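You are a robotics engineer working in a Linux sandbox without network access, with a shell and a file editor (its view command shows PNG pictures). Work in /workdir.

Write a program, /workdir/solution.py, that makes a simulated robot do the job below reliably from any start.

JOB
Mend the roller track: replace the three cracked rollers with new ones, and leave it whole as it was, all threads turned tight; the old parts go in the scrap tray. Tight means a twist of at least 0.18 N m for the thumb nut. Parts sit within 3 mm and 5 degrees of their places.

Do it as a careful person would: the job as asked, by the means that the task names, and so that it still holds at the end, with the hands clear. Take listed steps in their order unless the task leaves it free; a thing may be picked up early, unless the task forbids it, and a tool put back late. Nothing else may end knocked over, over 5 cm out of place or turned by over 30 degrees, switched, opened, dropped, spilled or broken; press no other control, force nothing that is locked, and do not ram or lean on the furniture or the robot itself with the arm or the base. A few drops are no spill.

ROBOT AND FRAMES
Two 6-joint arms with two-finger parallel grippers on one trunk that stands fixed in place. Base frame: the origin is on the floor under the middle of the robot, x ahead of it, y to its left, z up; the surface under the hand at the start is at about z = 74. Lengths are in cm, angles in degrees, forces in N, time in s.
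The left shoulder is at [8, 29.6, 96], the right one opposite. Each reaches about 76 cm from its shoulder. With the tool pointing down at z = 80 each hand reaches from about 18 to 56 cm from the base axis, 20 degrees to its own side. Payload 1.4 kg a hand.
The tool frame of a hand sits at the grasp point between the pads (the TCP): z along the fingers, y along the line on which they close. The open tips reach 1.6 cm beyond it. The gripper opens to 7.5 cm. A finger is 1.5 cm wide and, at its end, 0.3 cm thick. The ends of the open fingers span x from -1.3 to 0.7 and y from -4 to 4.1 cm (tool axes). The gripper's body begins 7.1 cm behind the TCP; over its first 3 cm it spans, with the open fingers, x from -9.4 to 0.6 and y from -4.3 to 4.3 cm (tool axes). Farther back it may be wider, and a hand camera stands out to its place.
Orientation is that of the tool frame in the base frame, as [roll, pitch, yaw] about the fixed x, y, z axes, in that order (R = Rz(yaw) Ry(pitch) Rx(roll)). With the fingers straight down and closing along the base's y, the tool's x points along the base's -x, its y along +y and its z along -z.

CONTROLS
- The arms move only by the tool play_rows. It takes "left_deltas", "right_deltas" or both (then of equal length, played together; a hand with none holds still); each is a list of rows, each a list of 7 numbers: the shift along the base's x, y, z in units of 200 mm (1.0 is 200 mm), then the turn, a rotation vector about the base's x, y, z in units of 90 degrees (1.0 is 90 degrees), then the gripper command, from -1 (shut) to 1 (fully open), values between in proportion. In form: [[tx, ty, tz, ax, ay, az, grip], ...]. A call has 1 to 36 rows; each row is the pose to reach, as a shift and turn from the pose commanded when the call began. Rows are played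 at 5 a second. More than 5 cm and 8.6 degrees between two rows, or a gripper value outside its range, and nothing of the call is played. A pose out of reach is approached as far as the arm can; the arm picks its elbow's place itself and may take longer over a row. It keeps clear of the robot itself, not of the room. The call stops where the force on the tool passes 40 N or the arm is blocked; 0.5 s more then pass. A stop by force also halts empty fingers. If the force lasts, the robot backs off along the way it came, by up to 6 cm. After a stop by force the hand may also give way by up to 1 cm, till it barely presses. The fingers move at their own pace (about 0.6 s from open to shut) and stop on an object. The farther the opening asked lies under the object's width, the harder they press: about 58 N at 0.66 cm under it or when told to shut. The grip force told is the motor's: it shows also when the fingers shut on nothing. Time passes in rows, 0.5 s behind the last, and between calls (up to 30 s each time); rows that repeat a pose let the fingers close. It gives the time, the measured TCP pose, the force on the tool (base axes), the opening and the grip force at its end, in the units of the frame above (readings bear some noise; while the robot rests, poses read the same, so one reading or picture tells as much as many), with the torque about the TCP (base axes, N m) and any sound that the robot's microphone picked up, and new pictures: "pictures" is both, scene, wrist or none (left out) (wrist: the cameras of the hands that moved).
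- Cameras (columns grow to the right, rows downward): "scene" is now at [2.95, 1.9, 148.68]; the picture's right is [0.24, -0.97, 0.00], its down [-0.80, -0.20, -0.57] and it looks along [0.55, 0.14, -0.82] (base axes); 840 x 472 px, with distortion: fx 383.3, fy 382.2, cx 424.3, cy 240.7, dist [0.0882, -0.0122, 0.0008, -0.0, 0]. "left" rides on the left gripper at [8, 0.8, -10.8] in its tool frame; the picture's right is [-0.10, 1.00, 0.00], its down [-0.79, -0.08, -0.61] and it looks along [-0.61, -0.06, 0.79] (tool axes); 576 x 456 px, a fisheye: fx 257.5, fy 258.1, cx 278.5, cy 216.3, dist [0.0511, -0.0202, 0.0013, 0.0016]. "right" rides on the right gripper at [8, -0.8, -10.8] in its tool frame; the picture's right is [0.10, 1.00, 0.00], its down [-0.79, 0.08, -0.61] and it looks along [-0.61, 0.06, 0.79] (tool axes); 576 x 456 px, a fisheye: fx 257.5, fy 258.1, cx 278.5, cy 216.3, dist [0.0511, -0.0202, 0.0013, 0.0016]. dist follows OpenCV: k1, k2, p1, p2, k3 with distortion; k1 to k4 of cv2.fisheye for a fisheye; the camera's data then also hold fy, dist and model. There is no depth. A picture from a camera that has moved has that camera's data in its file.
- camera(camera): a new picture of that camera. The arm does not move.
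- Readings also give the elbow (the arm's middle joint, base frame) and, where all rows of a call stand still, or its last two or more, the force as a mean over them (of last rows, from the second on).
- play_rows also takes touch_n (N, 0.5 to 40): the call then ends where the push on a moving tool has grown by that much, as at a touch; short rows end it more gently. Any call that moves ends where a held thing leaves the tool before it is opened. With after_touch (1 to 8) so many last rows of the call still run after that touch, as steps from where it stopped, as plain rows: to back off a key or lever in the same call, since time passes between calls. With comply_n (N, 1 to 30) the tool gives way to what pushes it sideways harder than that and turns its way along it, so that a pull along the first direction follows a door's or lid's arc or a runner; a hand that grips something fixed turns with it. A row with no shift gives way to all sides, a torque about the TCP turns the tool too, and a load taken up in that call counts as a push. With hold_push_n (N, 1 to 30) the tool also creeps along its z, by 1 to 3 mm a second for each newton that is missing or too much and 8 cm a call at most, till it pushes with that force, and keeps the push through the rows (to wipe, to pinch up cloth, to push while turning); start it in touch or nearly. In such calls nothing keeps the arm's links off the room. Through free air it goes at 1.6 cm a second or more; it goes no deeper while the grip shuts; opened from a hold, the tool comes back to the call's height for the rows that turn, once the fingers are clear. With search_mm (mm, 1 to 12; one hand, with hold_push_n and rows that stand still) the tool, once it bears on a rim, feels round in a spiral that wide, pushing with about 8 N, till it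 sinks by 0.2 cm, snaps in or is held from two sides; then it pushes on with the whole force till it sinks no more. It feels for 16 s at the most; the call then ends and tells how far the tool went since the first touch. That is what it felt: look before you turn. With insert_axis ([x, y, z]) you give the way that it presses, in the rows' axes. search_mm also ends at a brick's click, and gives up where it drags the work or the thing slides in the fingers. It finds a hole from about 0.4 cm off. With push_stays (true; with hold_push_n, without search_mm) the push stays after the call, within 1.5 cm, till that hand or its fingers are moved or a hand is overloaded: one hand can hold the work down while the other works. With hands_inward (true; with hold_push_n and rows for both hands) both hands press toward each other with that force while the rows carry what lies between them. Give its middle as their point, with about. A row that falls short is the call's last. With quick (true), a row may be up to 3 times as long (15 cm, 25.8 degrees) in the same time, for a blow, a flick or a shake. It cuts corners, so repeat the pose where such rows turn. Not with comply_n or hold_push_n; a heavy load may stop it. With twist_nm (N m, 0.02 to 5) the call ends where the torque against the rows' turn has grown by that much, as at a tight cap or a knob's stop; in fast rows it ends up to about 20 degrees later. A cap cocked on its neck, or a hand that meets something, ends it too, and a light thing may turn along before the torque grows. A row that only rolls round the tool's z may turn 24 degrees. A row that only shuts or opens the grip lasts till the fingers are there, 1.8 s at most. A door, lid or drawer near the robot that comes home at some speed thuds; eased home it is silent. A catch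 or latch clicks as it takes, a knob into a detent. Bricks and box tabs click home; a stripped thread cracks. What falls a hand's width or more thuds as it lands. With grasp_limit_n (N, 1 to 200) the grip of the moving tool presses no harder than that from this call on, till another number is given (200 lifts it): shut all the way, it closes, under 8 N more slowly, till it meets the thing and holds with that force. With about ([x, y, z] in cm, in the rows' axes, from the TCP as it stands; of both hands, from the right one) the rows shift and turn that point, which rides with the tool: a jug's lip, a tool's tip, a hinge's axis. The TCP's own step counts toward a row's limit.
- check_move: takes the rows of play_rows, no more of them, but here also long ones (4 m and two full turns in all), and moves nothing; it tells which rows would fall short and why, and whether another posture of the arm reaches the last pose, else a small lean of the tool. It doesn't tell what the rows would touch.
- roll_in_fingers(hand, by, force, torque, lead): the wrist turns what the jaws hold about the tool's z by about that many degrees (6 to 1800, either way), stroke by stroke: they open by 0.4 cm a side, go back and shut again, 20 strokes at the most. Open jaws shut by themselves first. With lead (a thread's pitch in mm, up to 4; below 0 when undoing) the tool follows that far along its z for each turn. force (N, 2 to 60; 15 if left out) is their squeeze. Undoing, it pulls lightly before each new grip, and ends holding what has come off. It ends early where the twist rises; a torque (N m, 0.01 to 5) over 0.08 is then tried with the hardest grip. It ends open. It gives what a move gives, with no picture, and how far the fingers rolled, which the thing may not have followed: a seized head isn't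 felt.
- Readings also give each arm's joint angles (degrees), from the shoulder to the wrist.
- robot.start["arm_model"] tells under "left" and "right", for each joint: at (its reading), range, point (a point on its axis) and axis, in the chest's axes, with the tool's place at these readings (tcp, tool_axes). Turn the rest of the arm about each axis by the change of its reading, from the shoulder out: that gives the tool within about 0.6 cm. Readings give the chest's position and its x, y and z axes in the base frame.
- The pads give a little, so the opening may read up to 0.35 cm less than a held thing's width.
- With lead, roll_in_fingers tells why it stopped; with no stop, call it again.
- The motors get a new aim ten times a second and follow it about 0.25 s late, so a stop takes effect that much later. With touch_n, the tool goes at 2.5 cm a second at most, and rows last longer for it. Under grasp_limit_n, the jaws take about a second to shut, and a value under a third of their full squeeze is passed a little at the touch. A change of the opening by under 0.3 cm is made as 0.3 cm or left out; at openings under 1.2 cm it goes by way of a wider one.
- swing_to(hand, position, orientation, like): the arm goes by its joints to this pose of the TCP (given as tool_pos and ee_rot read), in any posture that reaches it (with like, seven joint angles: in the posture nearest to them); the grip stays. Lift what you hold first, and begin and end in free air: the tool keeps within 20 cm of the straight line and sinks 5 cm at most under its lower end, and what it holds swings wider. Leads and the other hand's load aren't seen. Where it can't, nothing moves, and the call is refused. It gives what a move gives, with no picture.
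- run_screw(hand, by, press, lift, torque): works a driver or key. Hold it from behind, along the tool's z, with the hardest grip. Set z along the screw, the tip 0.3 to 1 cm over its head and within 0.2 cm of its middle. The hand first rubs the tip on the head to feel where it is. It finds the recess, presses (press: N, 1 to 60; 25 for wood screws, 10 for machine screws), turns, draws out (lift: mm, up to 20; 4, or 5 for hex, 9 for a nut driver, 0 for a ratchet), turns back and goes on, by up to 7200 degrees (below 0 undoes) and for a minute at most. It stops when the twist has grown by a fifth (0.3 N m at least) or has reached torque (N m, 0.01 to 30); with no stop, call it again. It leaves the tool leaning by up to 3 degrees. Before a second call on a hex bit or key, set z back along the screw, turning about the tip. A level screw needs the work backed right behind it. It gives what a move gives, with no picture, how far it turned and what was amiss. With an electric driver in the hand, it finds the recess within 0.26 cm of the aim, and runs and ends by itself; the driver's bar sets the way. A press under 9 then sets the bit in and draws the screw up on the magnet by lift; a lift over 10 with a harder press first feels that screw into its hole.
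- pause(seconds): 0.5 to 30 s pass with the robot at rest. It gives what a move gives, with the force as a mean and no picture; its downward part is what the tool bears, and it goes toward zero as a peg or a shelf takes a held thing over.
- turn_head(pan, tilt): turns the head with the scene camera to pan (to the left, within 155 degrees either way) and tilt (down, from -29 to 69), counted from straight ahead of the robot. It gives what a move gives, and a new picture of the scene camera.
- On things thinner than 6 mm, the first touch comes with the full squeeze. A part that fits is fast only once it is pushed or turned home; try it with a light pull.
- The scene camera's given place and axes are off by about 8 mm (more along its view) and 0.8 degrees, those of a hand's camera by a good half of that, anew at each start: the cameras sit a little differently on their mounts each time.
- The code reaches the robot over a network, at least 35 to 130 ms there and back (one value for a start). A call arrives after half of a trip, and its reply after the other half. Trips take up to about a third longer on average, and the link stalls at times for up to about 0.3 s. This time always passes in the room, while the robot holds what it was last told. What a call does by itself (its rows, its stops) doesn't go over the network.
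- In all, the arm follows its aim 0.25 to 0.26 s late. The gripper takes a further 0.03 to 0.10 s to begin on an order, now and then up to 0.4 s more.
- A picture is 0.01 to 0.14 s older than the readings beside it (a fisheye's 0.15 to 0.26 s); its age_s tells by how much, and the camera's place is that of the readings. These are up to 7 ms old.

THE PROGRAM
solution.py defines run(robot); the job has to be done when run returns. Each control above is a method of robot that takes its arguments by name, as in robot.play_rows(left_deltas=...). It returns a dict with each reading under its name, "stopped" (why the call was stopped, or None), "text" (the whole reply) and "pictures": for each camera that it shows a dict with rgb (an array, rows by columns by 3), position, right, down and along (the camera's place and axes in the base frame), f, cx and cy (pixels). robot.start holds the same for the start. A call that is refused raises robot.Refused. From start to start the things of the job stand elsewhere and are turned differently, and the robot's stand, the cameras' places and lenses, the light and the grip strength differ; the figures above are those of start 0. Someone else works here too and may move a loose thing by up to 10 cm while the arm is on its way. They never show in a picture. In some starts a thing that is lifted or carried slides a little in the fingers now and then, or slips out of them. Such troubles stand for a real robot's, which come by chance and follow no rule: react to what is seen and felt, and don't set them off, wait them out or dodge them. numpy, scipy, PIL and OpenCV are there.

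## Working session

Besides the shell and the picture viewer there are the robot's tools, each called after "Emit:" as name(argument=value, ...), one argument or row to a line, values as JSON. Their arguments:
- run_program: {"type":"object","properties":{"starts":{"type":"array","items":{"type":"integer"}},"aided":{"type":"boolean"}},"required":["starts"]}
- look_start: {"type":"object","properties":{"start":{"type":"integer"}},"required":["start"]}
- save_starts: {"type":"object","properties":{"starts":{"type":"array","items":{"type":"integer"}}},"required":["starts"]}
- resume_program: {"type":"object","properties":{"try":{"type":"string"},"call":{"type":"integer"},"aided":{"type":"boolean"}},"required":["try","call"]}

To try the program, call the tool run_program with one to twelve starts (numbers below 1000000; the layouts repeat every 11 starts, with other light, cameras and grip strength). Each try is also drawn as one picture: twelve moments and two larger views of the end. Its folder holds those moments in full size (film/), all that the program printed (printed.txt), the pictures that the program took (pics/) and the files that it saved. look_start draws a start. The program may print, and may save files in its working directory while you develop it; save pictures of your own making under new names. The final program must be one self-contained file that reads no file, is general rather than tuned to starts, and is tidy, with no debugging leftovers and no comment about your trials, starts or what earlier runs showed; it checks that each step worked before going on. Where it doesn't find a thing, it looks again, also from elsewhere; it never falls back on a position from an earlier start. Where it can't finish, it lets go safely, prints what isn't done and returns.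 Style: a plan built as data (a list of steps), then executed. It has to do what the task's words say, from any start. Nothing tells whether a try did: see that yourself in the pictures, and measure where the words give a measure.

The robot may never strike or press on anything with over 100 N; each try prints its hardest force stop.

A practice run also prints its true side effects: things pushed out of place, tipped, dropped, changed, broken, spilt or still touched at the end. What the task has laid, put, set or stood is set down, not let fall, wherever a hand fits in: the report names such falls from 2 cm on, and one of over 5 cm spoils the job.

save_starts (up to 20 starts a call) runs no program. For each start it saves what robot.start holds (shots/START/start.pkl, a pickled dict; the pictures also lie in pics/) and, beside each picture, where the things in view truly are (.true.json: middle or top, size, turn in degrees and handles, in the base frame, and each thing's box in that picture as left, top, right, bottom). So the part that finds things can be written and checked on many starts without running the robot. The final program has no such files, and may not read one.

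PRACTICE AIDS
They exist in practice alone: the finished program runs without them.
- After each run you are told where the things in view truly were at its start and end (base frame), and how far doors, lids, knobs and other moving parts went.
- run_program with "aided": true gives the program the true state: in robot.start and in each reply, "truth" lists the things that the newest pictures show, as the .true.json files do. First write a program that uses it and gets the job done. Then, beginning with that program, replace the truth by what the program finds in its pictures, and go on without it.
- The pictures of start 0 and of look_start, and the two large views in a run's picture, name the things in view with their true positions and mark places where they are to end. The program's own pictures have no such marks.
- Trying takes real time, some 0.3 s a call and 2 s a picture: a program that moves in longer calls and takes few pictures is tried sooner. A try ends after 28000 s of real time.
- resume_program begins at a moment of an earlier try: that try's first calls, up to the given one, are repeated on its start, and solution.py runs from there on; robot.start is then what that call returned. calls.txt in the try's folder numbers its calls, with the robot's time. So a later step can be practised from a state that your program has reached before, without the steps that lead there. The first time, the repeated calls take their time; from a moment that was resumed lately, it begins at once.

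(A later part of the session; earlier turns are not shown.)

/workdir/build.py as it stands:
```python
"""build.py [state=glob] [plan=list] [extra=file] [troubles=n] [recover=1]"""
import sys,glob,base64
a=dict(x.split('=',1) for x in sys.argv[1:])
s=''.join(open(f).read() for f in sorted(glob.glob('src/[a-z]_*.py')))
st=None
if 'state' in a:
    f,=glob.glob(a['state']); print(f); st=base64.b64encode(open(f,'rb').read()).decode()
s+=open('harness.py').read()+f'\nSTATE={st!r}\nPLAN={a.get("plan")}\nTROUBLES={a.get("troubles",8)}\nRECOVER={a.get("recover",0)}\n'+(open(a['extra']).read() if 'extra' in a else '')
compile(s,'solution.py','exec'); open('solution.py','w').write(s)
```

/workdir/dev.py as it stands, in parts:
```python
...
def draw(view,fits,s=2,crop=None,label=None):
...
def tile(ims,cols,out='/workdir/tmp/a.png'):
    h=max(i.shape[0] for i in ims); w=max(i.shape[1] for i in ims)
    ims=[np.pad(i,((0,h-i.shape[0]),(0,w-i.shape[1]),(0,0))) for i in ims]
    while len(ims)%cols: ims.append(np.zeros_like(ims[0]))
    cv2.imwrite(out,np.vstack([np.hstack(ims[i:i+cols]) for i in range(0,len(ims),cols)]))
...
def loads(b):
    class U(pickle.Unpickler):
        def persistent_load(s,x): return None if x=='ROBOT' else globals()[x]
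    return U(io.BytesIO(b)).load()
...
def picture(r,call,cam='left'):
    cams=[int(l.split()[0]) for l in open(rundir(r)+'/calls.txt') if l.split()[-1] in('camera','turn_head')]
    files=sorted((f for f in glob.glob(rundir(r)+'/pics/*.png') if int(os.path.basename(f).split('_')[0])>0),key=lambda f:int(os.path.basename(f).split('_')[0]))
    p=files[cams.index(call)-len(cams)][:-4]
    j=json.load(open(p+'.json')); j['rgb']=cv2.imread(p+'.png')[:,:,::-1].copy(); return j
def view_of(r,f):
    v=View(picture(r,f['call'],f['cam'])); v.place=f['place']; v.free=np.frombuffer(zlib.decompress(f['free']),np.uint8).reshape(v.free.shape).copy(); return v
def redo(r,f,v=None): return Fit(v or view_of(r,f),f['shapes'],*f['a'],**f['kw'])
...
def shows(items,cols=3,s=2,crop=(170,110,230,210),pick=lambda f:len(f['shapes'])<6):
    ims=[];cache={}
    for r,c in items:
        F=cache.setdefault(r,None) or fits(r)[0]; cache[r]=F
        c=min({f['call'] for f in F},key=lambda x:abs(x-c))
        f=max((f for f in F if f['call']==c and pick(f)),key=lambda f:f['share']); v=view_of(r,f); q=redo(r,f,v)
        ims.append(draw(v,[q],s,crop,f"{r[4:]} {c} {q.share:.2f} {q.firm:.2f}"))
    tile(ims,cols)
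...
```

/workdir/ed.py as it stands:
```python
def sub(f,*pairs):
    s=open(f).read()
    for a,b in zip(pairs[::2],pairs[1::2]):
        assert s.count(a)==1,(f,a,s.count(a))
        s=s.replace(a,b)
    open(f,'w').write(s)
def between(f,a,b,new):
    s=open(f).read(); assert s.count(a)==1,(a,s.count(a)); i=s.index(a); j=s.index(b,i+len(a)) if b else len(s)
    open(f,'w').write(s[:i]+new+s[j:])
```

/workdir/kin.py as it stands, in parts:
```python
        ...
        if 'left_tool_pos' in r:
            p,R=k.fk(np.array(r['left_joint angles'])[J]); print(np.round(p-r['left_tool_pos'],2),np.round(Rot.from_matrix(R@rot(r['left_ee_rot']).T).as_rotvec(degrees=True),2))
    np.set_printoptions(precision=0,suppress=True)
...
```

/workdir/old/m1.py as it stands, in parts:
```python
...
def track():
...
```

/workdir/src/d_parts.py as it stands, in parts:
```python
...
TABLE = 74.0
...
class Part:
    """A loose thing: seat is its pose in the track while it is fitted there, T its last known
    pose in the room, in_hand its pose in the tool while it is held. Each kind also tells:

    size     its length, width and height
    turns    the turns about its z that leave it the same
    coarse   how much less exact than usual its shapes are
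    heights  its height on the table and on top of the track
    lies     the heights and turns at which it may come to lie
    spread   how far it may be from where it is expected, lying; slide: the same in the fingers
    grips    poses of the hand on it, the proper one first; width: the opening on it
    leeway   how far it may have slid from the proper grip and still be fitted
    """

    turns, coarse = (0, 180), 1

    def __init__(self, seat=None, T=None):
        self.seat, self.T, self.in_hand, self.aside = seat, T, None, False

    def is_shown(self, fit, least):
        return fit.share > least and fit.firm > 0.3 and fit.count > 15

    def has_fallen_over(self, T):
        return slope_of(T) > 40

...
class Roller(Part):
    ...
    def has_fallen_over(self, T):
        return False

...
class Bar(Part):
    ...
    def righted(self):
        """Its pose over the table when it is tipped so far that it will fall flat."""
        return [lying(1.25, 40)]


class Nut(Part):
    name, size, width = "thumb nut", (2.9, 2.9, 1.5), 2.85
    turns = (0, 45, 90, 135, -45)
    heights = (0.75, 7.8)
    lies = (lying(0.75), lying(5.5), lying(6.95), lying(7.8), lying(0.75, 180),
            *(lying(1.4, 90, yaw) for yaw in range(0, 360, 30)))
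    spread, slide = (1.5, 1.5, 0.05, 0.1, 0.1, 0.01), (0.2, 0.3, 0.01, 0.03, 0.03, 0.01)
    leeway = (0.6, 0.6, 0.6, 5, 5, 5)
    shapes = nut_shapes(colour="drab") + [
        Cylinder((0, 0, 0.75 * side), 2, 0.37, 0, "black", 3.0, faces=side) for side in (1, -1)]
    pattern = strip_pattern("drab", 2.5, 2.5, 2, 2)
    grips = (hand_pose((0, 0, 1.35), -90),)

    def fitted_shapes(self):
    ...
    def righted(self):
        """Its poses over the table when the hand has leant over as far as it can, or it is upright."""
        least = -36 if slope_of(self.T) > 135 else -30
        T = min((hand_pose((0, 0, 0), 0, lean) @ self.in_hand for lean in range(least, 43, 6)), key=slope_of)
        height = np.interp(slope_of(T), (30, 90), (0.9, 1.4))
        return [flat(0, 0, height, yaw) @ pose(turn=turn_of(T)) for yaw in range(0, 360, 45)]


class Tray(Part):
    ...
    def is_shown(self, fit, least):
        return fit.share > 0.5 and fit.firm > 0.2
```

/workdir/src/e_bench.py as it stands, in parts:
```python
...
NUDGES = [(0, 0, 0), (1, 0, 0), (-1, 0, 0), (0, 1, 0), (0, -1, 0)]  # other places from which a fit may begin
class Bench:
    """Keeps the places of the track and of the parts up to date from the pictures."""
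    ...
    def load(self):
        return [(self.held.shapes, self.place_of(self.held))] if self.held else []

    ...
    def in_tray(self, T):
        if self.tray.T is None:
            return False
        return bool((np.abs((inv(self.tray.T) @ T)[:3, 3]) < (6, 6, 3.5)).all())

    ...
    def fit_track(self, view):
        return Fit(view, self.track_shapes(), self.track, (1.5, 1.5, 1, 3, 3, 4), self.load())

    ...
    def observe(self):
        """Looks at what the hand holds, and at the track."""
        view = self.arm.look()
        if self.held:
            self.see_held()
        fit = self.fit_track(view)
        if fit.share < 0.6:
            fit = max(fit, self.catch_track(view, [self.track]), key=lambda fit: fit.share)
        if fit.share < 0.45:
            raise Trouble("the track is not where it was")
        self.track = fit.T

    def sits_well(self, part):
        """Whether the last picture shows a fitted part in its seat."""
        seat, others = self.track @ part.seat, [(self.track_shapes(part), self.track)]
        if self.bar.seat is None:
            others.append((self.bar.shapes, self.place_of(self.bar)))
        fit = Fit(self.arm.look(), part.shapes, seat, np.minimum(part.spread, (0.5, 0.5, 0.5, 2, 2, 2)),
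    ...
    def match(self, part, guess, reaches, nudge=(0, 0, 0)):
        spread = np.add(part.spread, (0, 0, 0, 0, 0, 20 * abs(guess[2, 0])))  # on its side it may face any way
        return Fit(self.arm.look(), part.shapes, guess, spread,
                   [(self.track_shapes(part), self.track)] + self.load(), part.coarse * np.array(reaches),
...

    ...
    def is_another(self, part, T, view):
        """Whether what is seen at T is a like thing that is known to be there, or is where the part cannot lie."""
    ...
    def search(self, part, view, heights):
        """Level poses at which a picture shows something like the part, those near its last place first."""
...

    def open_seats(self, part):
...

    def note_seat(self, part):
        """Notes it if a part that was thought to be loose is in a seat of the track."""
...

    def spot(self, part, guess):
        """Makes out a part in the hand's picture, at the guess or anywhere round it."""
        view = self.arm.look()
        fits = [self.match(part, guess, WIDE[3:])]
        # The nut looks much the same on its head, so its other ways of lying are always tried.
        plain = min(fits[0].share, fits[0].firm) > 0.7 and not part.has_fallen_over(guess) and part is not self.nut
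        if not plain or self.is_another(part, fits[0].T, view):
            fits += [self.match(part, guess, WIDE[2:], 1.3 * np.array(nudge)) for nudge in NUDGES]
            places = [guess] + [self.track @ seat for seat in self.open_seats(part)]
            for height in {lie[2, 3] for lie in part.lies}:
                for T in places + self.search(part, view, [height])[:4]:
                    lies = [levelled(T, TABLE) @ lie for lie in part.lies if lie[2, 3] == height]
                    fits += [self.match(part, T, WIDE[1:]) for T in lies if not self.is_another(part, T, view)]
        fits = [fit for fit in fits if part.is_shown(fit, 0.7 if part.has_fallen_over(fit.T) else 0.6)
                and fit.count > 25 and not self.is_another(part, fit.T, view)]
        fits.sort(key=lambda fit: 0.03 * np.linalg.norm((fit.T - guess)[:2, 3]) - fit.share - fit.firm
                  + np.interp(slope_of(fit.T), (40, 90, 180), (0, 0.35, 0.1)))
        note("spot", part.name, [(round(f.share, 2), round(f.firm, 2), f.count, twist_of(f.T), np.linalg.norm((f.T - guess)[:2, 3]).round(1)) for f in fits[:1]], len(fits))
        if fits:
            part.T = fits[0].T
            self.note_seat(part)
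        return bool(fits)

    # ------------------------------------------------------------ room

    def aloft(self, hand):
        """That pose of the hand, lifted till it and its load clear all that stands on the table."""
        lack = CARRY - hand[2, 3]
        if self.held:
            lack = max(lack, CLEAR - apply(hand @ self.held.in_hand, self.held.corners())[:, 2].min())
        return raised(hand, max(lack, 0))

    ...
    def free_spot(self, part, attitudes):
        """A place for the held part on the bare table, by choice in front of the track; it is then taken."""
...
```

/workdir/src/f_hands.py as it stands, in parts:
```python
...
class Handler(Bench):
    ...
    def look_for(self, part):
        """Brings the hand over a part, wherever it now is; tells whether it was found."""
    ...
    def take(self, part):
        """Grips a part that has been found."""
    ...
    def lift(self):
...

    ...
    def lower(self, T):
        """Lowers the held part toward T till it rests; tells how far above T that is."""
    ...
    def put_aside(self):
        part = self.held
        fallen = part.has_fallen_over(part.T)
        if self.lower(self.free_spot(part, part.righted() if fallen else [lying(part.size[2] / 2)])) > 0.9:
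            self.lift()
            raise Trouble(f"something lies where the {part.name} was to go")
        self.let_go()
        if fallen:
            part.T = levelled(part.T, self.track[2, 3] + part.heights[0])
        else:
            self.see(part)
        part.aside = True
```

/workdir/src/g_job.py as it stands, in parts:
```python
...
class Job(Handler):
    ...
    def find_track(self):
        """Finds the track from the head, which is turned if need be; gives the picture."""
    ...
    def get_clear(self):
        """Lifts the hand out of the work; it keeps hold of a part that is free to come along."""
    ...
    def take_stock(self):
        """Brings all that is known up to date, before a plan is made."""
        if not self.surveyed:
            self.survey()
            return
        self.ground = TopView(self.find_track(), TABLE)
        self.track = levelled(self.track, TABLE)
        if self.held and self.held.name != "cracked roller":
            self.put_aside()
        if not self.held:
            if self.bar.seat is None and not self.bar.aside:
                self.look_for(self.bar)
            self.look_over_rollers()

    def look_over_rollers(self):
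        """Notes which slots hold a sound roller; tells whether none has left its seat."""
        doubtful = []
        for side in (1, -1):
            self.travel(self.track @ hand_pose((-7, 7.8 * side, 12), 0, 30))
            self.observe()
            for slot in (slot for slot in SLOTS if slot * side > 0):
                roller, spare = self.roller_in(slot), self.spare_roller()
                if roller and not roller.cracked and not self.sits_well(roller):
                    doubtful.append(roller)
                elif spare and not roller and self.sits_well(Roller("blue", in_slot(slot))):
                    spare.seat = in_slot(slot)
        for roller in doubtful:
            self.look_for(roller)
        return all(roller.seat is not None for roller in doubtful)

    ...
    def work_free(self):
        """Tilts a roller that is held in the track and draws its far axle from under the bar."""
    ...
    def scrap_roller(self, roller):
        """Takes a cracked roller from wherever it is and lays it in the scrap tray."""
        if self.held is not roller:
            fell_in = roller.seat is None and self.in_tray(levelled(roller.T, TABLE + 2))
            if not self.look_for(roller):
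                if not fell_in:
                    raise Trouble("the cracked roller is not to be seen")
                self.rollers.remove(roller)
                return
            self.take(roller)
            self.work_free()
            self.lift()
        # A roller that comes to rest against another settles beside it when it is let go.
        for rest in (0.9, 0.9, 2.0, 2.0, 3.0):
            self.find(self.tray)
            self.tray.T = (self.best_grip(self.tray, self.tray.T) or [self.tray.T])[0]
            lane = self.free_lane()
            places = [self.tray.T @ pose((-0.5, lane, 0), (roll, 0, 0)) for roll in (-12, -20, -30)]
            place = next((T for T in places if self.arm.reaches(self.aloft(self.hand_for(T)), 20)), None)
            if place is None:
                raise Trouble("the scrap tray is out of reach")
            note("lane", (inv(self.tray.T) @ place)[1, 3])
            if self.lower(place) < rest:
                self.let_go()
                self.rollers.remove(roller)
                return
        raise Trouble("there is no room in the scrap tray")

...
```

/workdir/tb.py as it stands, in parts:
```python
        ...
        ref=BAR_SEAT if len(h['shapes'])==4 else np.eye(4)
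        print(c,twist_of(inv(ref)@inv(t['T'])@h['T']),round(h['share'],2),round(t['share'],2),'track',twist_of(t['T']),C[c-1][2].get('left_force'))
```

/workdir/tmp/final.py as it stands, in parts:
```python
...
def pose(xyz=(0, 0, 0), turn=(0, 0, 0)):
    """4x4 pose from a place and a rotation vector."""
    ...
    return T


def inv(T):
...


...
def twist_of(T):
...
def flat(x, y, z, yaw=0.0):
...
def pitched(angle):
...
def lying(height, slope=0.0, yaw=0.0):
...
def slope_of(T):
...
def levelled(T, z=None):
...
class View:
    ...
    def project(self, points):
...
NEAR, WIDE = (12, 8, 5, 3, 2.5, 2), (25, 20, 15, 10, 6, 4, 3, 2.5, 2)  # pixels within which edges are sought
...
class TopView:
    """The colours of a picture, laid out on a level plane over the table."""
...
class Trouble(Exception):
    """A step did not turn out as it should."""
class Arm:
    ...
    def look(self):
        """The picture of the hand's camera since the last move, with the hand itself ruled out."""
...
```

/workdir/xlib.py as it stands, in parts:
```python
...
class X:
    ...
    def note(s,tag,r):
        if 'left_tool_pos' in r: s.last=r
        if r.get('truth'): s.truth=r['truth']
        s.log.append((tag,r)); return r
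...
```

View /workdir/tmp/a.png

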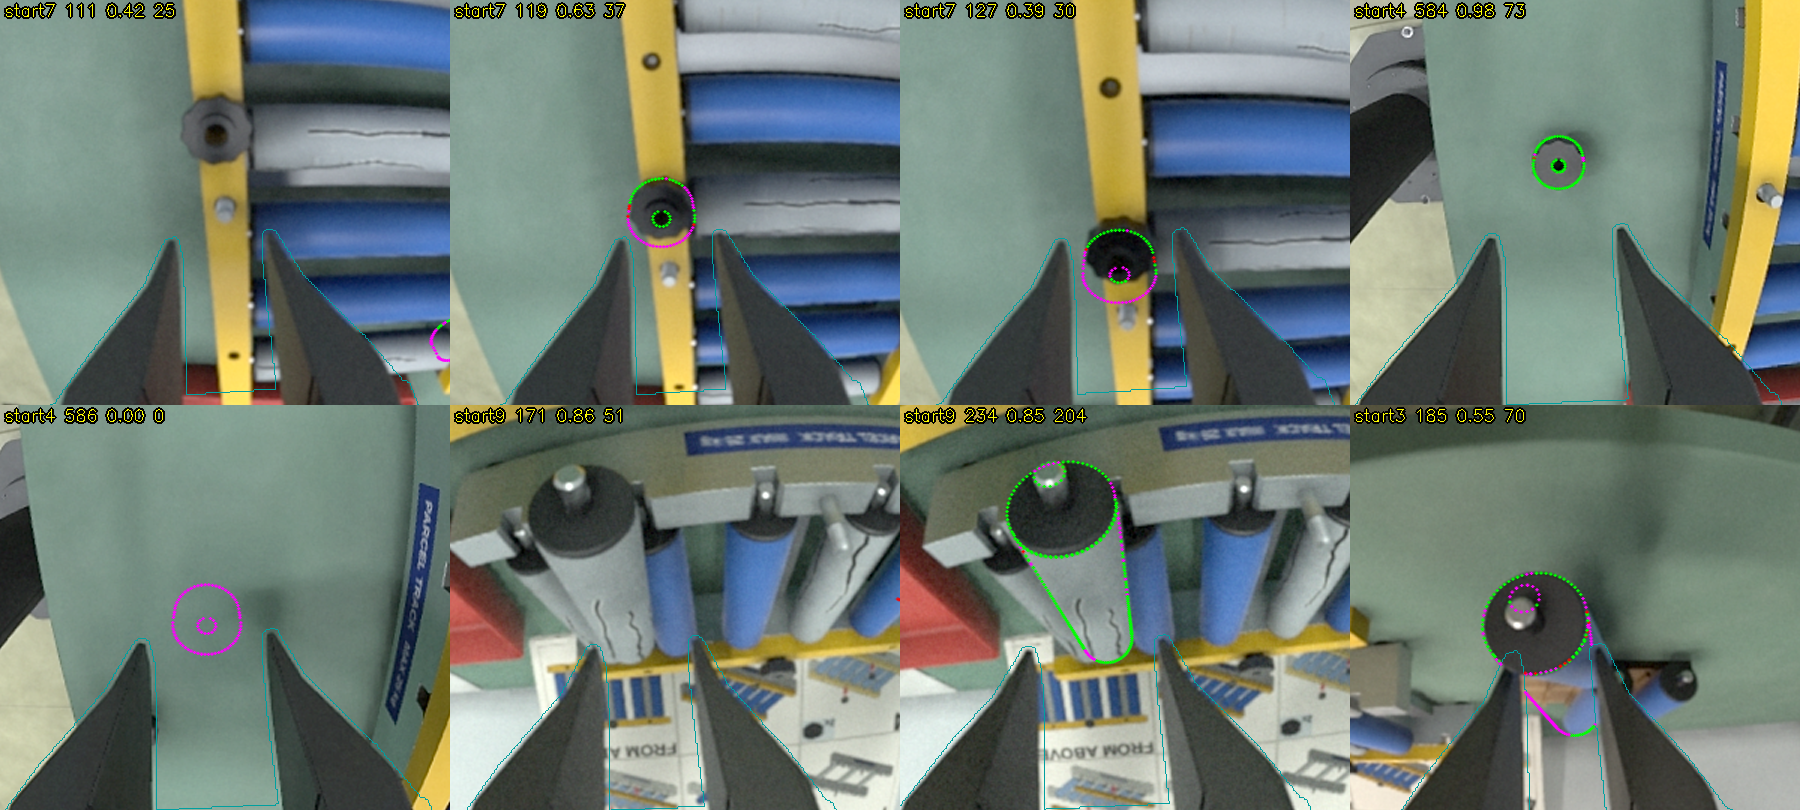

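```bash
cd /workdir && cat > tmp/e.py <<'E'
exec(open('/workdir/ed.py').read())
between('src/e_bench.py','    def spot(self, part, guess):','    # ------------------------------------------------------------ room','''    def trials(self, part, guess):
        """Fits of a part to the hand's picture, in batches from the likely to the far-fetched."""
        view = self.arm.look()

        def lying_at(places, lies):
            poses = [levelled(T, TABLE) @ lie for T in places for lie in lies]
            return [self.match(part, T, WIDE[1:]) for T in poses if not self.is_another(part, T, view)]

        # The nut looks much the same on its head, so its other ways of lying are always tried.
        if part is not self.nut and not part.has_fallen_over(guess):
            yield [self.match(part, guess, WIDE[3:])]
        fits = [self.match(part, guess, WIDE[2:], 1.3 * np.array(nudge)) for nudge in NUDGES]
        fits += lying_at([guess] + [self.track @ seat for seat in self.open_seats(part)], part.lies)
        for height in {lie[2, 3] for lie in part.lies}:
            fits += lying_at(self.search(part, view, [height])[:4], [lie for lie in part.lies if lie[2, 3] == height])
        yield fits
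        steps = np.arange(-3.2, 3.3, 1.6)
        yield lying_at([pose((dx, dy, 0)) @ guess for dx in steps for dy in steps], part.lies)

    def spot(self, part, guess):
        """Makes out a part in the hand's picture, at the guess or anywhere round it."""
        def doubt(fit):
            return (0.03 * np.linalg.norm((fit.T - guess)[:2, 3]) - fit.share - fit.firm
                    + np.interp(slope_of(fit.T), (40, 90, 180), (0, 0.35, 0.1)))

        fits, best = [], None
        for batch in self.trials(part, guess):
            fits += [fit for fit in batch if part.is_shown(fit, 0.7 if part.has_fallen_over(fit.T) else 0.6)
                     and fit.count > part.points and not self.is_another(part, fit.T, self.arm.look())]
            best = min(fits, key=doubt, default=None)
            if best and min(best.share, best.firm) > 0.7:
                break
        note("spot", part.name, best and (round(best.share, 2), round(best.firm, 2), best.count, twist_of(best.T), np.linalg.norm((best.T - guess)[:2, 3]).round(1)), len(fits))
        if best:
            part.T = best.T
            self.note_seat(part)
        return bool(best)

''')
sub('src/d_parts.py','''    coarse   how much less exact than usual its shapes are
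''','''    coarse   how much less exact than usual its shapes are
    points   how many points of its outline have to show where it is sought
''','''    turns, coarse = (0, 180), 1
''','''    turns, coarse, points = (0, 180), 1, 80
''','''    turns = (0, 45, 90, 135, -45)
''','''    turns, points = (0, 45, 90, 135, -45), 35
''','''    lies = (lying(0.75), lying(5.5), lying(6.95), lying(7.8), lying(0.75, 180),
''','''    lies = (*(lying(height, slope) for height in (0.75, 5.5, 6.95, 7.8) for slope in (0, 180)),
''')
sub('src/f_hands.py','''        if self.lower(self.free_spot(part, part.righted() if fallen else [lying(part.size[2] / 2)])) > 0.9:
            self.lift()
            raise Trouble(f"something lies where the {part.name} was to go")
''','''        # A part that comes to rest too high wherever it is tried hangs lower in the fingers than is seen.
        for rest in (0.9, 0.9, 2.5):
            if self.lower(self.free_spot(part, part.righted() if fallen else [lying(part.size[2] / 2)])) < rest:
                break
            self.lift()
        else:
            raise Trouble(f"something lies where the {part.name} was to go")
''')
between('src/g_job.py','''        self.ground = TopView(self.find_track(), TABLE)
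        self.track = levelled(self.track, TABLE)
''','''    def look_over_rollers''','''        if self.held:
            try:
                self.put_aside()
            except Trouble:
                self.get_clear()
        self.ground = TopView(self.find_track(), TABLE)
        self.track = levelled(self.track, TABLE)
        if self.held:
            self.put_aside()
        if self.bar.seat is None and not self.bar.aside:
            self.look_for(self.bar)
        self.look_over_rollers()

''')
between('src/g_job.py','''        if self.held is not roller:
''','''        # A roller that comes to rest''','''        fell_in = roller.seat is None and self.in_tray(levelled(roller.T, TABLE + 2))
        if not self.look_for(roller):
            if not fell_in:
                raise Trouble("the cracked roller is not to be seen")
            self.rollers.remove(roller)
            return
        self.take(roller)
        self.work_free()
        self.lift()
''')
E
python tmp/e.py
cat > tmp/s.py <<'E'
exec(open('/workdir/dev.py').read())
import time
rundir=lambda r:'/workdir/runs/'+r
def note(*a,**k): print('   ',*a)
def job_at(r,name):
    job,n=loads(zlib.decompress(open(glob.glob(f'{rundir(r)}/state_{name}*')[0],'rb').read()))
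    for q in job.rollers:
        z=Roller(q.colour); z.seat,z.T,z.in_hand,z.aside=q.seat,q.T,q.in_hand,q.aside; q.__dict__.update(z.__dict__)
    return job
def respot(r,state,call,pick):
    job=job_at(r,state); F,_=fits(r); fs=[f for f in F if f['call']==call and len(f['shapes'])<6]
    job.arm.view=view_of(r,fs[0]); job.track=fs[0]['a'][2][0][1]; t=time.time(); print(r,call,end=' ')
    job.spot(pick(job),fs[0]['a'][0]); print('      ',round(time.time()-t,1),'s')
if __name__=='__main__':
    for c in (111,115,119,138,150): respot('044_start7','109',c,lambda j:j.nut)
    for c in (171,186,190,205,221,234): respot('044_start9','169',c,lambda j:[r for r in j.rollers if r.cracked and r.seat is None][0])
E
ls runs/044_start9 | grep state_1[5-7]; python tmp/s.py
```

```text
state_15_remove_nut.pkl
state_160_trouble.pkl
state_169_scrap_roller.pkl
state_175_trouble.pkl
044_start7 111     spot thumb nut None 0
       6.4 s
044_start7 115     spot thumb nut None 0
       7.2 s
044_start7 119     spot thumb nut (0.63, 0.62, 37, array([45.85, 15.81, 81.8 , -0.  , -0.  ,  0.  ]), np.float64(0.7)) 6
       6.2 s
044_start7 138     spot thumb nut (0.72, 0.63, 40, array([ 45.83,  15.33,  80.95,  -8.05, 179.82,   0.  ]), np.float64(0.6)) 1
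       6.5 s
044_start7 150     spot thumb nut None 0
       3.7 s
044_start9 171     spot cracked roller (0.82, 0.76, 192, array([49.34,  8.43, 80.44, -0.19,  5.64,  1.24]), np.float64(1.8)) 8
       4.3 s
044_start9 186     spot cracked roller None 0
       3.9 s
044_start9 190     spot cracked roller (0.81, 0.8, 189, array([49.29,  8.5 , 80.52, -0.  ,  5.5 ,  1.22]), np.float64(3.7)) 2
       4.0 s
044_start9 205     spot cracked roller None 0
       4.6 s
044_start9 221     spot cracked roller None 0
       4.8 s
044_start9 234     spot cracked roller (0.85, 0.82, 204, array([49.35,  8.46, 80.43, -0.  ,  5.73,  1.34]), np.float64(1.0)) 6
       1.4 s
```

```bash
cd /workdir && cat > tmp/v.py <<'E'
__name__='x'; exec(open('/workdir/tmp/s.py').read())
r='044_start7'; job=job_at(r,'109'); F,_=fits(r); ims=[]
for c in (111,119,127,138):
    fs=[f for f in F if f['call']==c and len(f['shapes'])<6]; v=job.arm.view=view_of(r,fs[0]); job.track=fs[0]['a'][2][0][1]
    for z,s in ((80.95,180),(80.95,0),(81.8,0)):
        g=flat(45.83,15.4,z)@pitched(s)
        f=max((job.match(job.nut,g,WIDE[3:],.3*np.array(n)) for n in NUDGES),key=lambda f:f.share+f.firm); uv=v.project(g[None,:3,3])[0]
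        ims.append(draw(v,[f],3.5,(uv[0]-40,uv[1]-40,80,80),f'{c} {z} {s} {f.share:.2f} {f.firm:.2f} {f.count}'))
    print(job.track[:3,3], [T[:3,3] for T in job.search(job.nut,v,[6.95])])
tile(ims,6)
E
python tmp/v.py
```

```text
[55.16 11.63 74.75] [array([55.7 , 22.4 , 80.95]), array([60.5 ,  2.6 , 80.95])]
[55.16 11.63 74.75] [array([49.1 ,  2.9 , 80.95]), array([60.8 ,  3.2 , 80.95]), array([59.3 , 23.3 , 80.95])]
[55.16 11.63 74.75] [array([46.1 , 15.5 , 80.95]), array([59.  , 23.3 , 80.95])]
[55.16 11.67 74.78] [array([59.3 , 23.3 , 80.95])]
```

View /workdir/tmp/a.png

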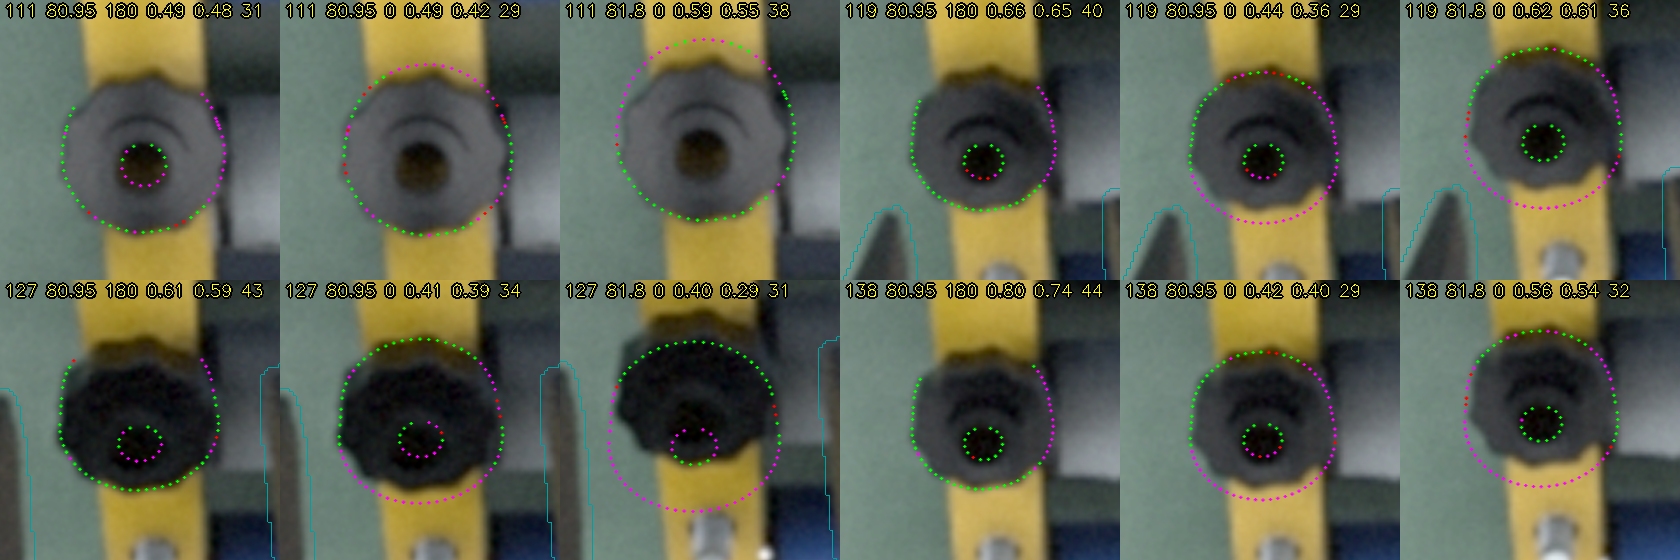

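```bash
cd /workdir && cat > tmp/e.py <<'E'
exec(open('/workdir/ed.py').read())
sub('src/e_bench.py','''            poses = [levelled(T, TABLE) @ lie for T in places for lie in lies]
''','''            poses = [self.track @ levelled(inv(self.track) @ T, 0) @ lie for T in places for lie in lies]
''','''        fits = [self.match(part, guess, WIDE[2:], 1.3 * np.array(nudge)) for nudge in NUDGES]
        fits += lying_at([guess]''','''        track = self.fit_track(view)
        if track.share > 0.75 and track.count > 150:
            self.track = track.T
        fits = [self.match(part, guess, WIDE[2:], 1.3 * np.array(nudge)) for nudge in NUDGES]
        fits += lying_at([guess]''')
E
python tmp/e.py; cat > tmp/v.py <<'E'
__name__='x'; exec(open('/workdir/tmp/s.py').read())
_ft=Bench.fit_track
def ft(self,v):
    f=_ft(self,v); print('[track',round(f.share,2),f.count,twist_of(f.T),end=']'); return f
Bench.fit_track=ft
for c in (111,115,119,138,150): respot('044_start7','109',c,lambda j:j.nut)
for c in (171,190): respot('044_start9','169',c,lambda j:[r for r in j.rollers if r.cracked and r.seat is None][0])
respot('040_start108','110',112,lambda j:j.nut)
respot('040_start108','110',135,lambda j:j.nut)
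respot('044_start4','580',582,lambda j:j.nut)
E
ls runs/040_start108 | grep state; python tmp/v.py 2>&1 | sed 's/np.float64//g;s/array//g;s/  */ /g' | grep -v '^ [0-9.]* s$'
```

```text
state_105_adopt.pkl
state_110_adopted.pkl
state_110_once.pkl
state_177_stop.pkl
044_start7 111 [track 0.83 488 [55.24 11.9 74.68 -0.25 -2.69 4.12]] spot thumb nut None 0
044_start7 115 [track 0.83 503 [55.2 12.05 74.69 -0.17 -2.46 4.18]] spot thumb nut None 0
044_start7 119 [track 0.83 510 [55.26 12.1 74.56 -0.14 -2.89 4.23]] spot thumb nut (0.71, 0.7, 43, ([ 45.87, 15.39, 80.98, -0. , 177.11, -0.05]), (0.3)) 7
044_start7 138 [track 0.81 450 [55.23 12.12 74.65 -0.04 -2.6 4.14]] spot thumb nut (0.61, 0.61, 36, ([45.8 , 15.96, 82.03, -0.07, -2.6 , 5.12]), (0.1)) 2
044_start7 150 [track 0.8 396 [55.62 12.62 74.21 0.08 -3.65 4.25]] spot thumb nut None 0
044_start9 171 [track 0.74 427 [53.15 18.71 73.85 -0.43 0.9 7.76]] spot cracked roller (0.82, 0.77, 194, ([49.34, 8.43, 80.44, -0.46, 5.64, 1.25]), (1.8)) 8
044_start9 190 [track 0.74 451 [53.21 18.78 73.92 -0.39 0.83 7.82]] spot cracked roller (0.81, 0.8, 191, ([49.29, 8.5 , 80.52, -0.44, 5.51, 1.25]), (3.7)) 2
Traceback (most recent call last):
 File "/workdir/tmp/v.py", line 8, in <module>
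 respot('040_start108','110',112,lambda j:j.nut)
 ~~~~~~^^^^^^^^^^^^^^^^^^^^^^^^^^^^^^^^^^^^^^^^^
 File "<string>", line 12, in respot
 File "<string>", line 38, in view_of
 File "<string>", line 35, in picture
ValueError: 112 is not in list
```

```bash
cd /workdir && cat > tmp/e.py <<'E'
exec(open('/workdir/ed.py').read())
sub('src/e_bench.py','''        fits += lying_at([guess] + [self.track @ seat for seat in self.open_seats(part)], part.lies)
''','''        seats = [self.track @ seat for seat in self.open_seats(part)]
        fits += [self.match(part, seat, WIDE[2:]) for seat in seats] + lying_at([guess] + seats, part.lies)
''','''part.is_shown(fit, 0.7 if part.has_fallen_over(fit.T) else 0.6)''','''part.is_shown(fit, 0.7 if 40 < slope_of(fit.T) < 135 else 0.6)''')
sub('src/d_parts.py','(0.75, 5.5, 6.95, 7.8) for slope','(0.75, 5.5, 6.95) for slope','heights = (0.75, 7.8)','heights = (0.75, 6.95)')
E
python tmp/e.py; sed -i "/040_start108/d" tmp/v.py; sed -i 's/^Bench.fit_track=ft//' tmp/v.py; python tmp/v.py 2>&1 | sed 's/np.float64//g;s/array//g;s/  */ /g' | grep -v '^ [0-9.]* s$'; ./lg 044_start7 200 | head -8; python build.py state='runs/044_start7/state_100_*' recover=1 extra=x5.py plan="[('remove_nut',),('stop',)]"
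```

```text
044_start7 111 spot thumb nut None 0
044_start7 115 spot thumb nut None 0
044_start7 119 spot thumb nut (0.71, 0.7, 43, ([ 45.87, 15.39, 80.98, -0. , 177.11, -0.05]), (0.3)) 5
044_start7 138 spot thumb nut None 0
044_start7 150 spot thumb nut None 0
044_start9 171 spot cracked roller (0.82, 0.77, 194, ([49.34, 8.43, 80.44, -0.46, 5.64, 1.25]), (1.8)) 8
044_start9 190 spot cracked roller (0.81, 0.8, 191, ([49.29, 8.5 , 80.52, -0.44, 5.51, 1.25]), (3.7)) 2
044_start4 582 spot thumb nut (0.98, 0.97, 75, ([35.21, 11.21, 74.89, -1.78, -0.58, -0.01]), (0.1)) 7
[5 9s] track in scene (0.8045080602888467, 540)
[7 16s] sighting 0.91 [55.41 12.14 74.63 -1.4 -3.06 8.31]
[9 20s] sighting 0.94 [55.55 12.44 74.76 -1.12 0.01 8.88]
[11 25s] sighting 0.95 [53.98 11.36 74.3 -2.58 0.14 9.12]
[13 31s] sighting 0.86 [55.16 11.91 74.16 -2.99 -0.61 8.07]
[15 39s] sighting 0.85 [54.84 13.11 74.63 2.87 -2.39 7.83]
[15 39s] survey [ 0.05 0.3 -0.03 -0.2 0.3 4. ] [55.23 11.99 74.65 -0.48 -2.43 4.47] ['pale', 'blue', 'pale', 'blue', 'blue', 'pale', 'blue', 'blue', 'blue'] [([45.2, 37.4, 76.4]), ([44.3, 42.5, 76.4])
[15 39s] STEP take off the near thumb nut
runs/044_start7/state_100_trouble.pkl
```

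Emit:
resume_program(
  try="044_start7",
  call=100,
)

```text
start 7: the program ran to its end; ended at 619 s after 164 calls; force stops 1, the hardest at 42 N; side effects: none; picture: runs/045_start7/film.png
truly, at the start (base frame, cm): track frame middle [54.8, 12.6, 77.6], turned -85.0 degrees; blue roller middle [41.7, 47.7, 76.4], turned -78.0 degrees; blue roller middle [54.1, 20.4, 78.0], turned -85.0 degrees; blue roller middle [42.8, 42.6, 76.4], turned -78.0 degrees; blue roller middle [55.0, 10.0, 78.0], turned -85.0 degrees; blue roller middle [55.5, 4.8, 78.0], turned -85.0 degrees; blue roller middle [43.9, 37.6, 76.4], turned -78.0 degrees; guide bar middle [46.1, 11.8, 79.4], turned -85.0 degrees; guide bar middle [63.5, 13.4, 79.4], turned -85.0 degrees; thumb nut middle [46.1, 11.8, 80.9], turned -85.0 degrees; thumb nut middle [63.5, 13.4, 80.9], turned -85.0 degrees; cracked roller middle [53.6, 25.6, 78.0], turned -85.0 degrees; cracked roller middle [54.6, 15.2, 78.0], turned -85.0 degrees; cracked roller middle [56.0, -0.3, 78.0], turned -85.0 degrees; scrap top [52.8, -13.3, 74.4], turned -90.0 degrees; glasses case middle [37.8, -42.0, 75.8], turned -3.0 degrees
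truly, at the end (base frame, cm): track frame middle [54.8, 12.6, 77.6], turned -85.0 degrees; blue roller middle [41.7, 47.7, 76.4], turned -78.0 degrees; blue roller middle [54.1, 20.3, 78.0], turned -85.0 degrees; blue roller middle [42.8, 42.6, 76.4], turned -78.0 degrees; blue roller middle [55.0, 9.9, 78.0], turned -85.0 degrees; blue roller middle [55.5, 4.8, 78.0], turned -85.0 degrees; blue roller middle [43.9, 37.6, 76.4], turned -78.0 degrees; guide bar middle [46.0, 11.7, 79.4], turned -85.0 degrees; guide bar middle [63.5, 13.4, 79.4], turned -85.0 degrees; thumb nut middle [33.7, 14.8, 74.7], turned -3.0 degrees; thumb nut middle [63.5, 13.4, 80.9], turned -85.0 degrees; cracked roller middle [53.6, 25.5, 78.0], turned -85.0 degrees; cracked roller middle [54.6, 15.1, 78.0], turned -85.0 degrees; cracked roller middle [56.0, -0.4, 78.0], turned -85.0 degrees; scrap top [52.8, -13.3, 74.4], turned -90.0 degrees; glasses case middle [37.8, -42.0, 75.8], turned -3.0 degrees
Could not remove_nut: the thumb nut is not between the fingers
Could not take off the near thumb nut: the thumb nut is not where it was
Could not take off the near thumb nut: the thumb nut is not where it was
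Could not take off the near thumb nut: the thumb nut is not between the fingers
Could not take off the near thumb nut: the thumb nut is not where it was
Could not take off the near thumb nut: stopped in row 3 (left hand): the force on the tool passed its limit at 42 N (the readings are from after the stop)
Could not take off the near thumb nut: the thumb nut is not where it was
Traceback (most recent call last):
  File "solution.py", line 1780, in run
    _run(P); note("END")
    ~~~~^^^
  File "solution.py", line 1711, in run
    job.give_up()
    ~~~~~~~~~~~^^
  File "solution.py", line 1816, in stop
    def stop(self): raise SystemError
                    ^^^^^^^^^^^^^^^^^
SystemError

pics 66 real 496s
```

```bash
cd /workdir && cp old/final_038.py solution.py; cat > lq <<'E'
#!/bin/bash
cat runs/$1/log.txt | sed 's/np.float64//g;s/array//g;s/  */ /g;s/, [0-9]*)/)/g' | tr -d "()'" | grep -v -E "sits sound|track in scene|STEP" | cut -c1-${2:-160}
E
chmod +x lq; ./lq 045_start7 | head -42; cat > tmp/v.py <<'E'
exec(open('/workdir/dev.py').read())
r='045_start7'; F,_=fits(r); ims=[]
cs=sorted({f['call'] for f in F if len(f['shapes'])==4})
pics=sorted((f for f in glob.glob(rundir(r)+'/pics/*.png')),key=lambda f:int(os.path.basename(f).split('_')[0]))
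calls=sorted({f['call'] for f in F}); print(len(pics),len(calls),cs)
E
python tmp/v.py; tail -3 runs/045_start7/calls.txt; head -3 runs/045_start7/calls.txt
```

```text
[111 282s] spot thumb nut None 0
[115 299s] spot thumb nut 0.7, 0.68, 45, [ 45.79, 15.35, 81.11, 0.01, 177.24, 0.08], 0.3 3
[115 299s] crowding 0
[129 329s] take thumb nut [-0.12 0.01 -0.24 0.12 0.14 0.01]
[130 330s] TROUBLE remove_nut the thumb nut is not between the fingers [remove_nut, find, take]
[141 356s] spot thumb nut 0.9, 0.87, 66, [ 45.38, 15.72, 80.99, 0.01, 177.18, -0.31], 2.6 1
[141 356s] crowding 0
[150 373s] unseen thumb nut 0.67 0.3 32
[150 373s] TROUBLE take off the near thumb nut the thumb nut is not where it was [remove_nut, find, take, steer, <lambda>, see]
[161 399s] spot thumb nut 0.73, 0.72, 60, [ 45.48, 15.66, 81.03, 0.01, 177.41, -0.05], 1.1 3
[161 399s] crowding 0
[174 426s] unseen thumb nut 0.61 0.28 30
[174 426s] TROUBLE take off the near thumb nut the thumb nut is not where it was [remove_nut, find, take, steer, <lambda>, see]
[185 452s] spot thumb nut 0.83, 0.83, 48, [ 45.61, 15.83, 81.16, 0.06, 177.32, -1.56], 2.1 3
[185 452s] crowding 0
[198 477s] take thumb nut [-0.09 -0.01 0.03 0.04 0.14 0.05]
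[199 478s] TROUBLE take off the near thumb nut the thumb nut is not between the fingers [remove_nut, find, take]
[210 504s] spot thumb nut 0.85, 0.86, 62, [ 34.32, 14.84, 74.57, 0.04, 177.36, -1.54], 12.9 2
[210 504s] crowding 0
[219 522s] unseen thumb nut 0.47 0.29 36
[219 522s] TROUBLE take off the near thumb nut the thumb nut is not where it was [remove_nut, find, take, steer, <lambda>, see]
[230 549s] spot thumb nut 0.99, 0.98, 77, [ 34.06, 14.07, 74.59, 0.04, 177.36, -1.54], 1.2 6
[230 549s] crowding 0
[244 574s] !! [stopped in row 3 left hand: the force on the tool passed its limit at 42 N the readings are from after the stop; the commanded pose is now the me
[244 574s] TROUBLE take off the near thumb nut stopped in row 3 left hand: the force on the tool passed its limit at 42 N the readings are from after the stop [
[255 600s] spot thumb nut 0.99, 0.99, 76, [ 34.11, 14.16, 74.62, 0.03, 177.35, -1.54], 1.2 7
[255 600s] crowding 0
[264 618s] unseen thumb nut 0.49 0.27 39
[264 618s] TROUBLE take off the near thumb nut the thumb nut is not where it was [remove_nut, find, take, steer, <lambda>, see]
[264 618s] Traceback most recent call last:
 File "solution.py", line 1780, in run
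 _runP; note"END"
 ~~~~^^^
 File "solution.py", line 1711, in run
 job.give_up
 ~~~~~~~~~~~^^
 File "solution.py", line 1816, in stop
 def stopself: raise SystemError
 ^^^^^^^^^^^^^^^^^
SystemError

66 65 [111, 115, 117, 120, 122, 124, 126, 128, 141, 143, 146, 148, 150, 161, 163, 166, 168, 170, 172, 174, 185, 187, 190, 192, 194, 196, 198, 210, 212, 215, 217, 219, 230, 232, 235, 237, 239, 241, 243, 255, 257, 260, 262, 264]
262 615.3 s camera
263 618.5 s play_rows
264 618.6 s camera
1 1.0 s play_rows
2 4.0 s play_rows
3 4.0 s camera
```

```bash
cd /workdir && cat > tmp/v.py <<'E'
exec(open('/workdir/dev.py').read())
r='045_start7'; F,C=fits(r); ims=[]
pics=sorted((f for f in glob.glob(rundir(r)+'/pics/*.png')),key=lambda f:int(os.path.basename(f).split('_')[0]))
cams=[int(l.split()[0]) for l in open(rundir(r)+'/calls.txt') if l.split()[-1] in('camera','turn_head')]
def picture(r,call,cam='left'):
    p=pics[cams.index(call)-len(cams)][:-4]
    j=json.load(open(p+'.json')); j['rgb']=cv2.imread(p+'.png')[:,:,::-1].copy(); return j
for c in (122,128,148,150,196,198,217,219,239,241,243,264):
    fs=[f for f in F if f['call']==c and len(f['shapes'])==4]; v=view_of(r,fs[0]); f=max(fs,key=lambda f:f['share'])
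    q=redo(r,f,v); ims.append(draw(v,[q],2,(210,130,150,125),f"{c} {q.share:.2f} {q.firm:.2f}"))
tile(ims,6)
for n,k,x in C:
    if 236<=n<=245 and k=='play_rows': print(n,x['left_tool_pos'],x['left_ee_rot'],x['left_force'],x['left_moment'],x['left_gripper_width'])
    if n in(130,199): print(n,x['left_tool_pos'],x['left_force'],x['left_gripper_width'])
E
python tmp/v.py
```

```text
130 [47.5, 14.94, 82.57] [-0.6, 0.2, 0.8] 0.0
199 [46.57, 15.2, 82.21] [0.0, 0.8, -0.1] 0.0
236 [34.95, 13.49, 78.76] [-176.0, 42.4, -174.6] [-0.4, 0.7, 0.5] [0.03, 0.0, 0.01] 4.38
238 [34.49, 13.53, 78.76] [-176.8, 42.1, -175.0] [-1.1, 0.6, -0.3] [0.04, 0.04, -0.02] 4.38
240 [34.69, 13.46, 76.36] [-175.6, 42.7, -174.5] [-4.8, 2.0, 7.8] [-0.18, 0.06, -0.1] 4.36
242 [34.82, 13.49, 76.27] [-176.9, 41.5, -176.0] [-14.7, 4.6, 25.3] [-0.43, 0.16, -0.29] 4.33
244 [34.75, 13.5, 76.41] [-176.2, 42.2, -175.9] [0.0, 0.1, 1.1] [0.03, 0.04, 0.0] 4.38
245 [34.76, 13.5, 76.41] [-176.2, 42.2, -175.8] [-0.9, -0.5, 1.0] [0.0, 0.0, 0.0] 4.38
```

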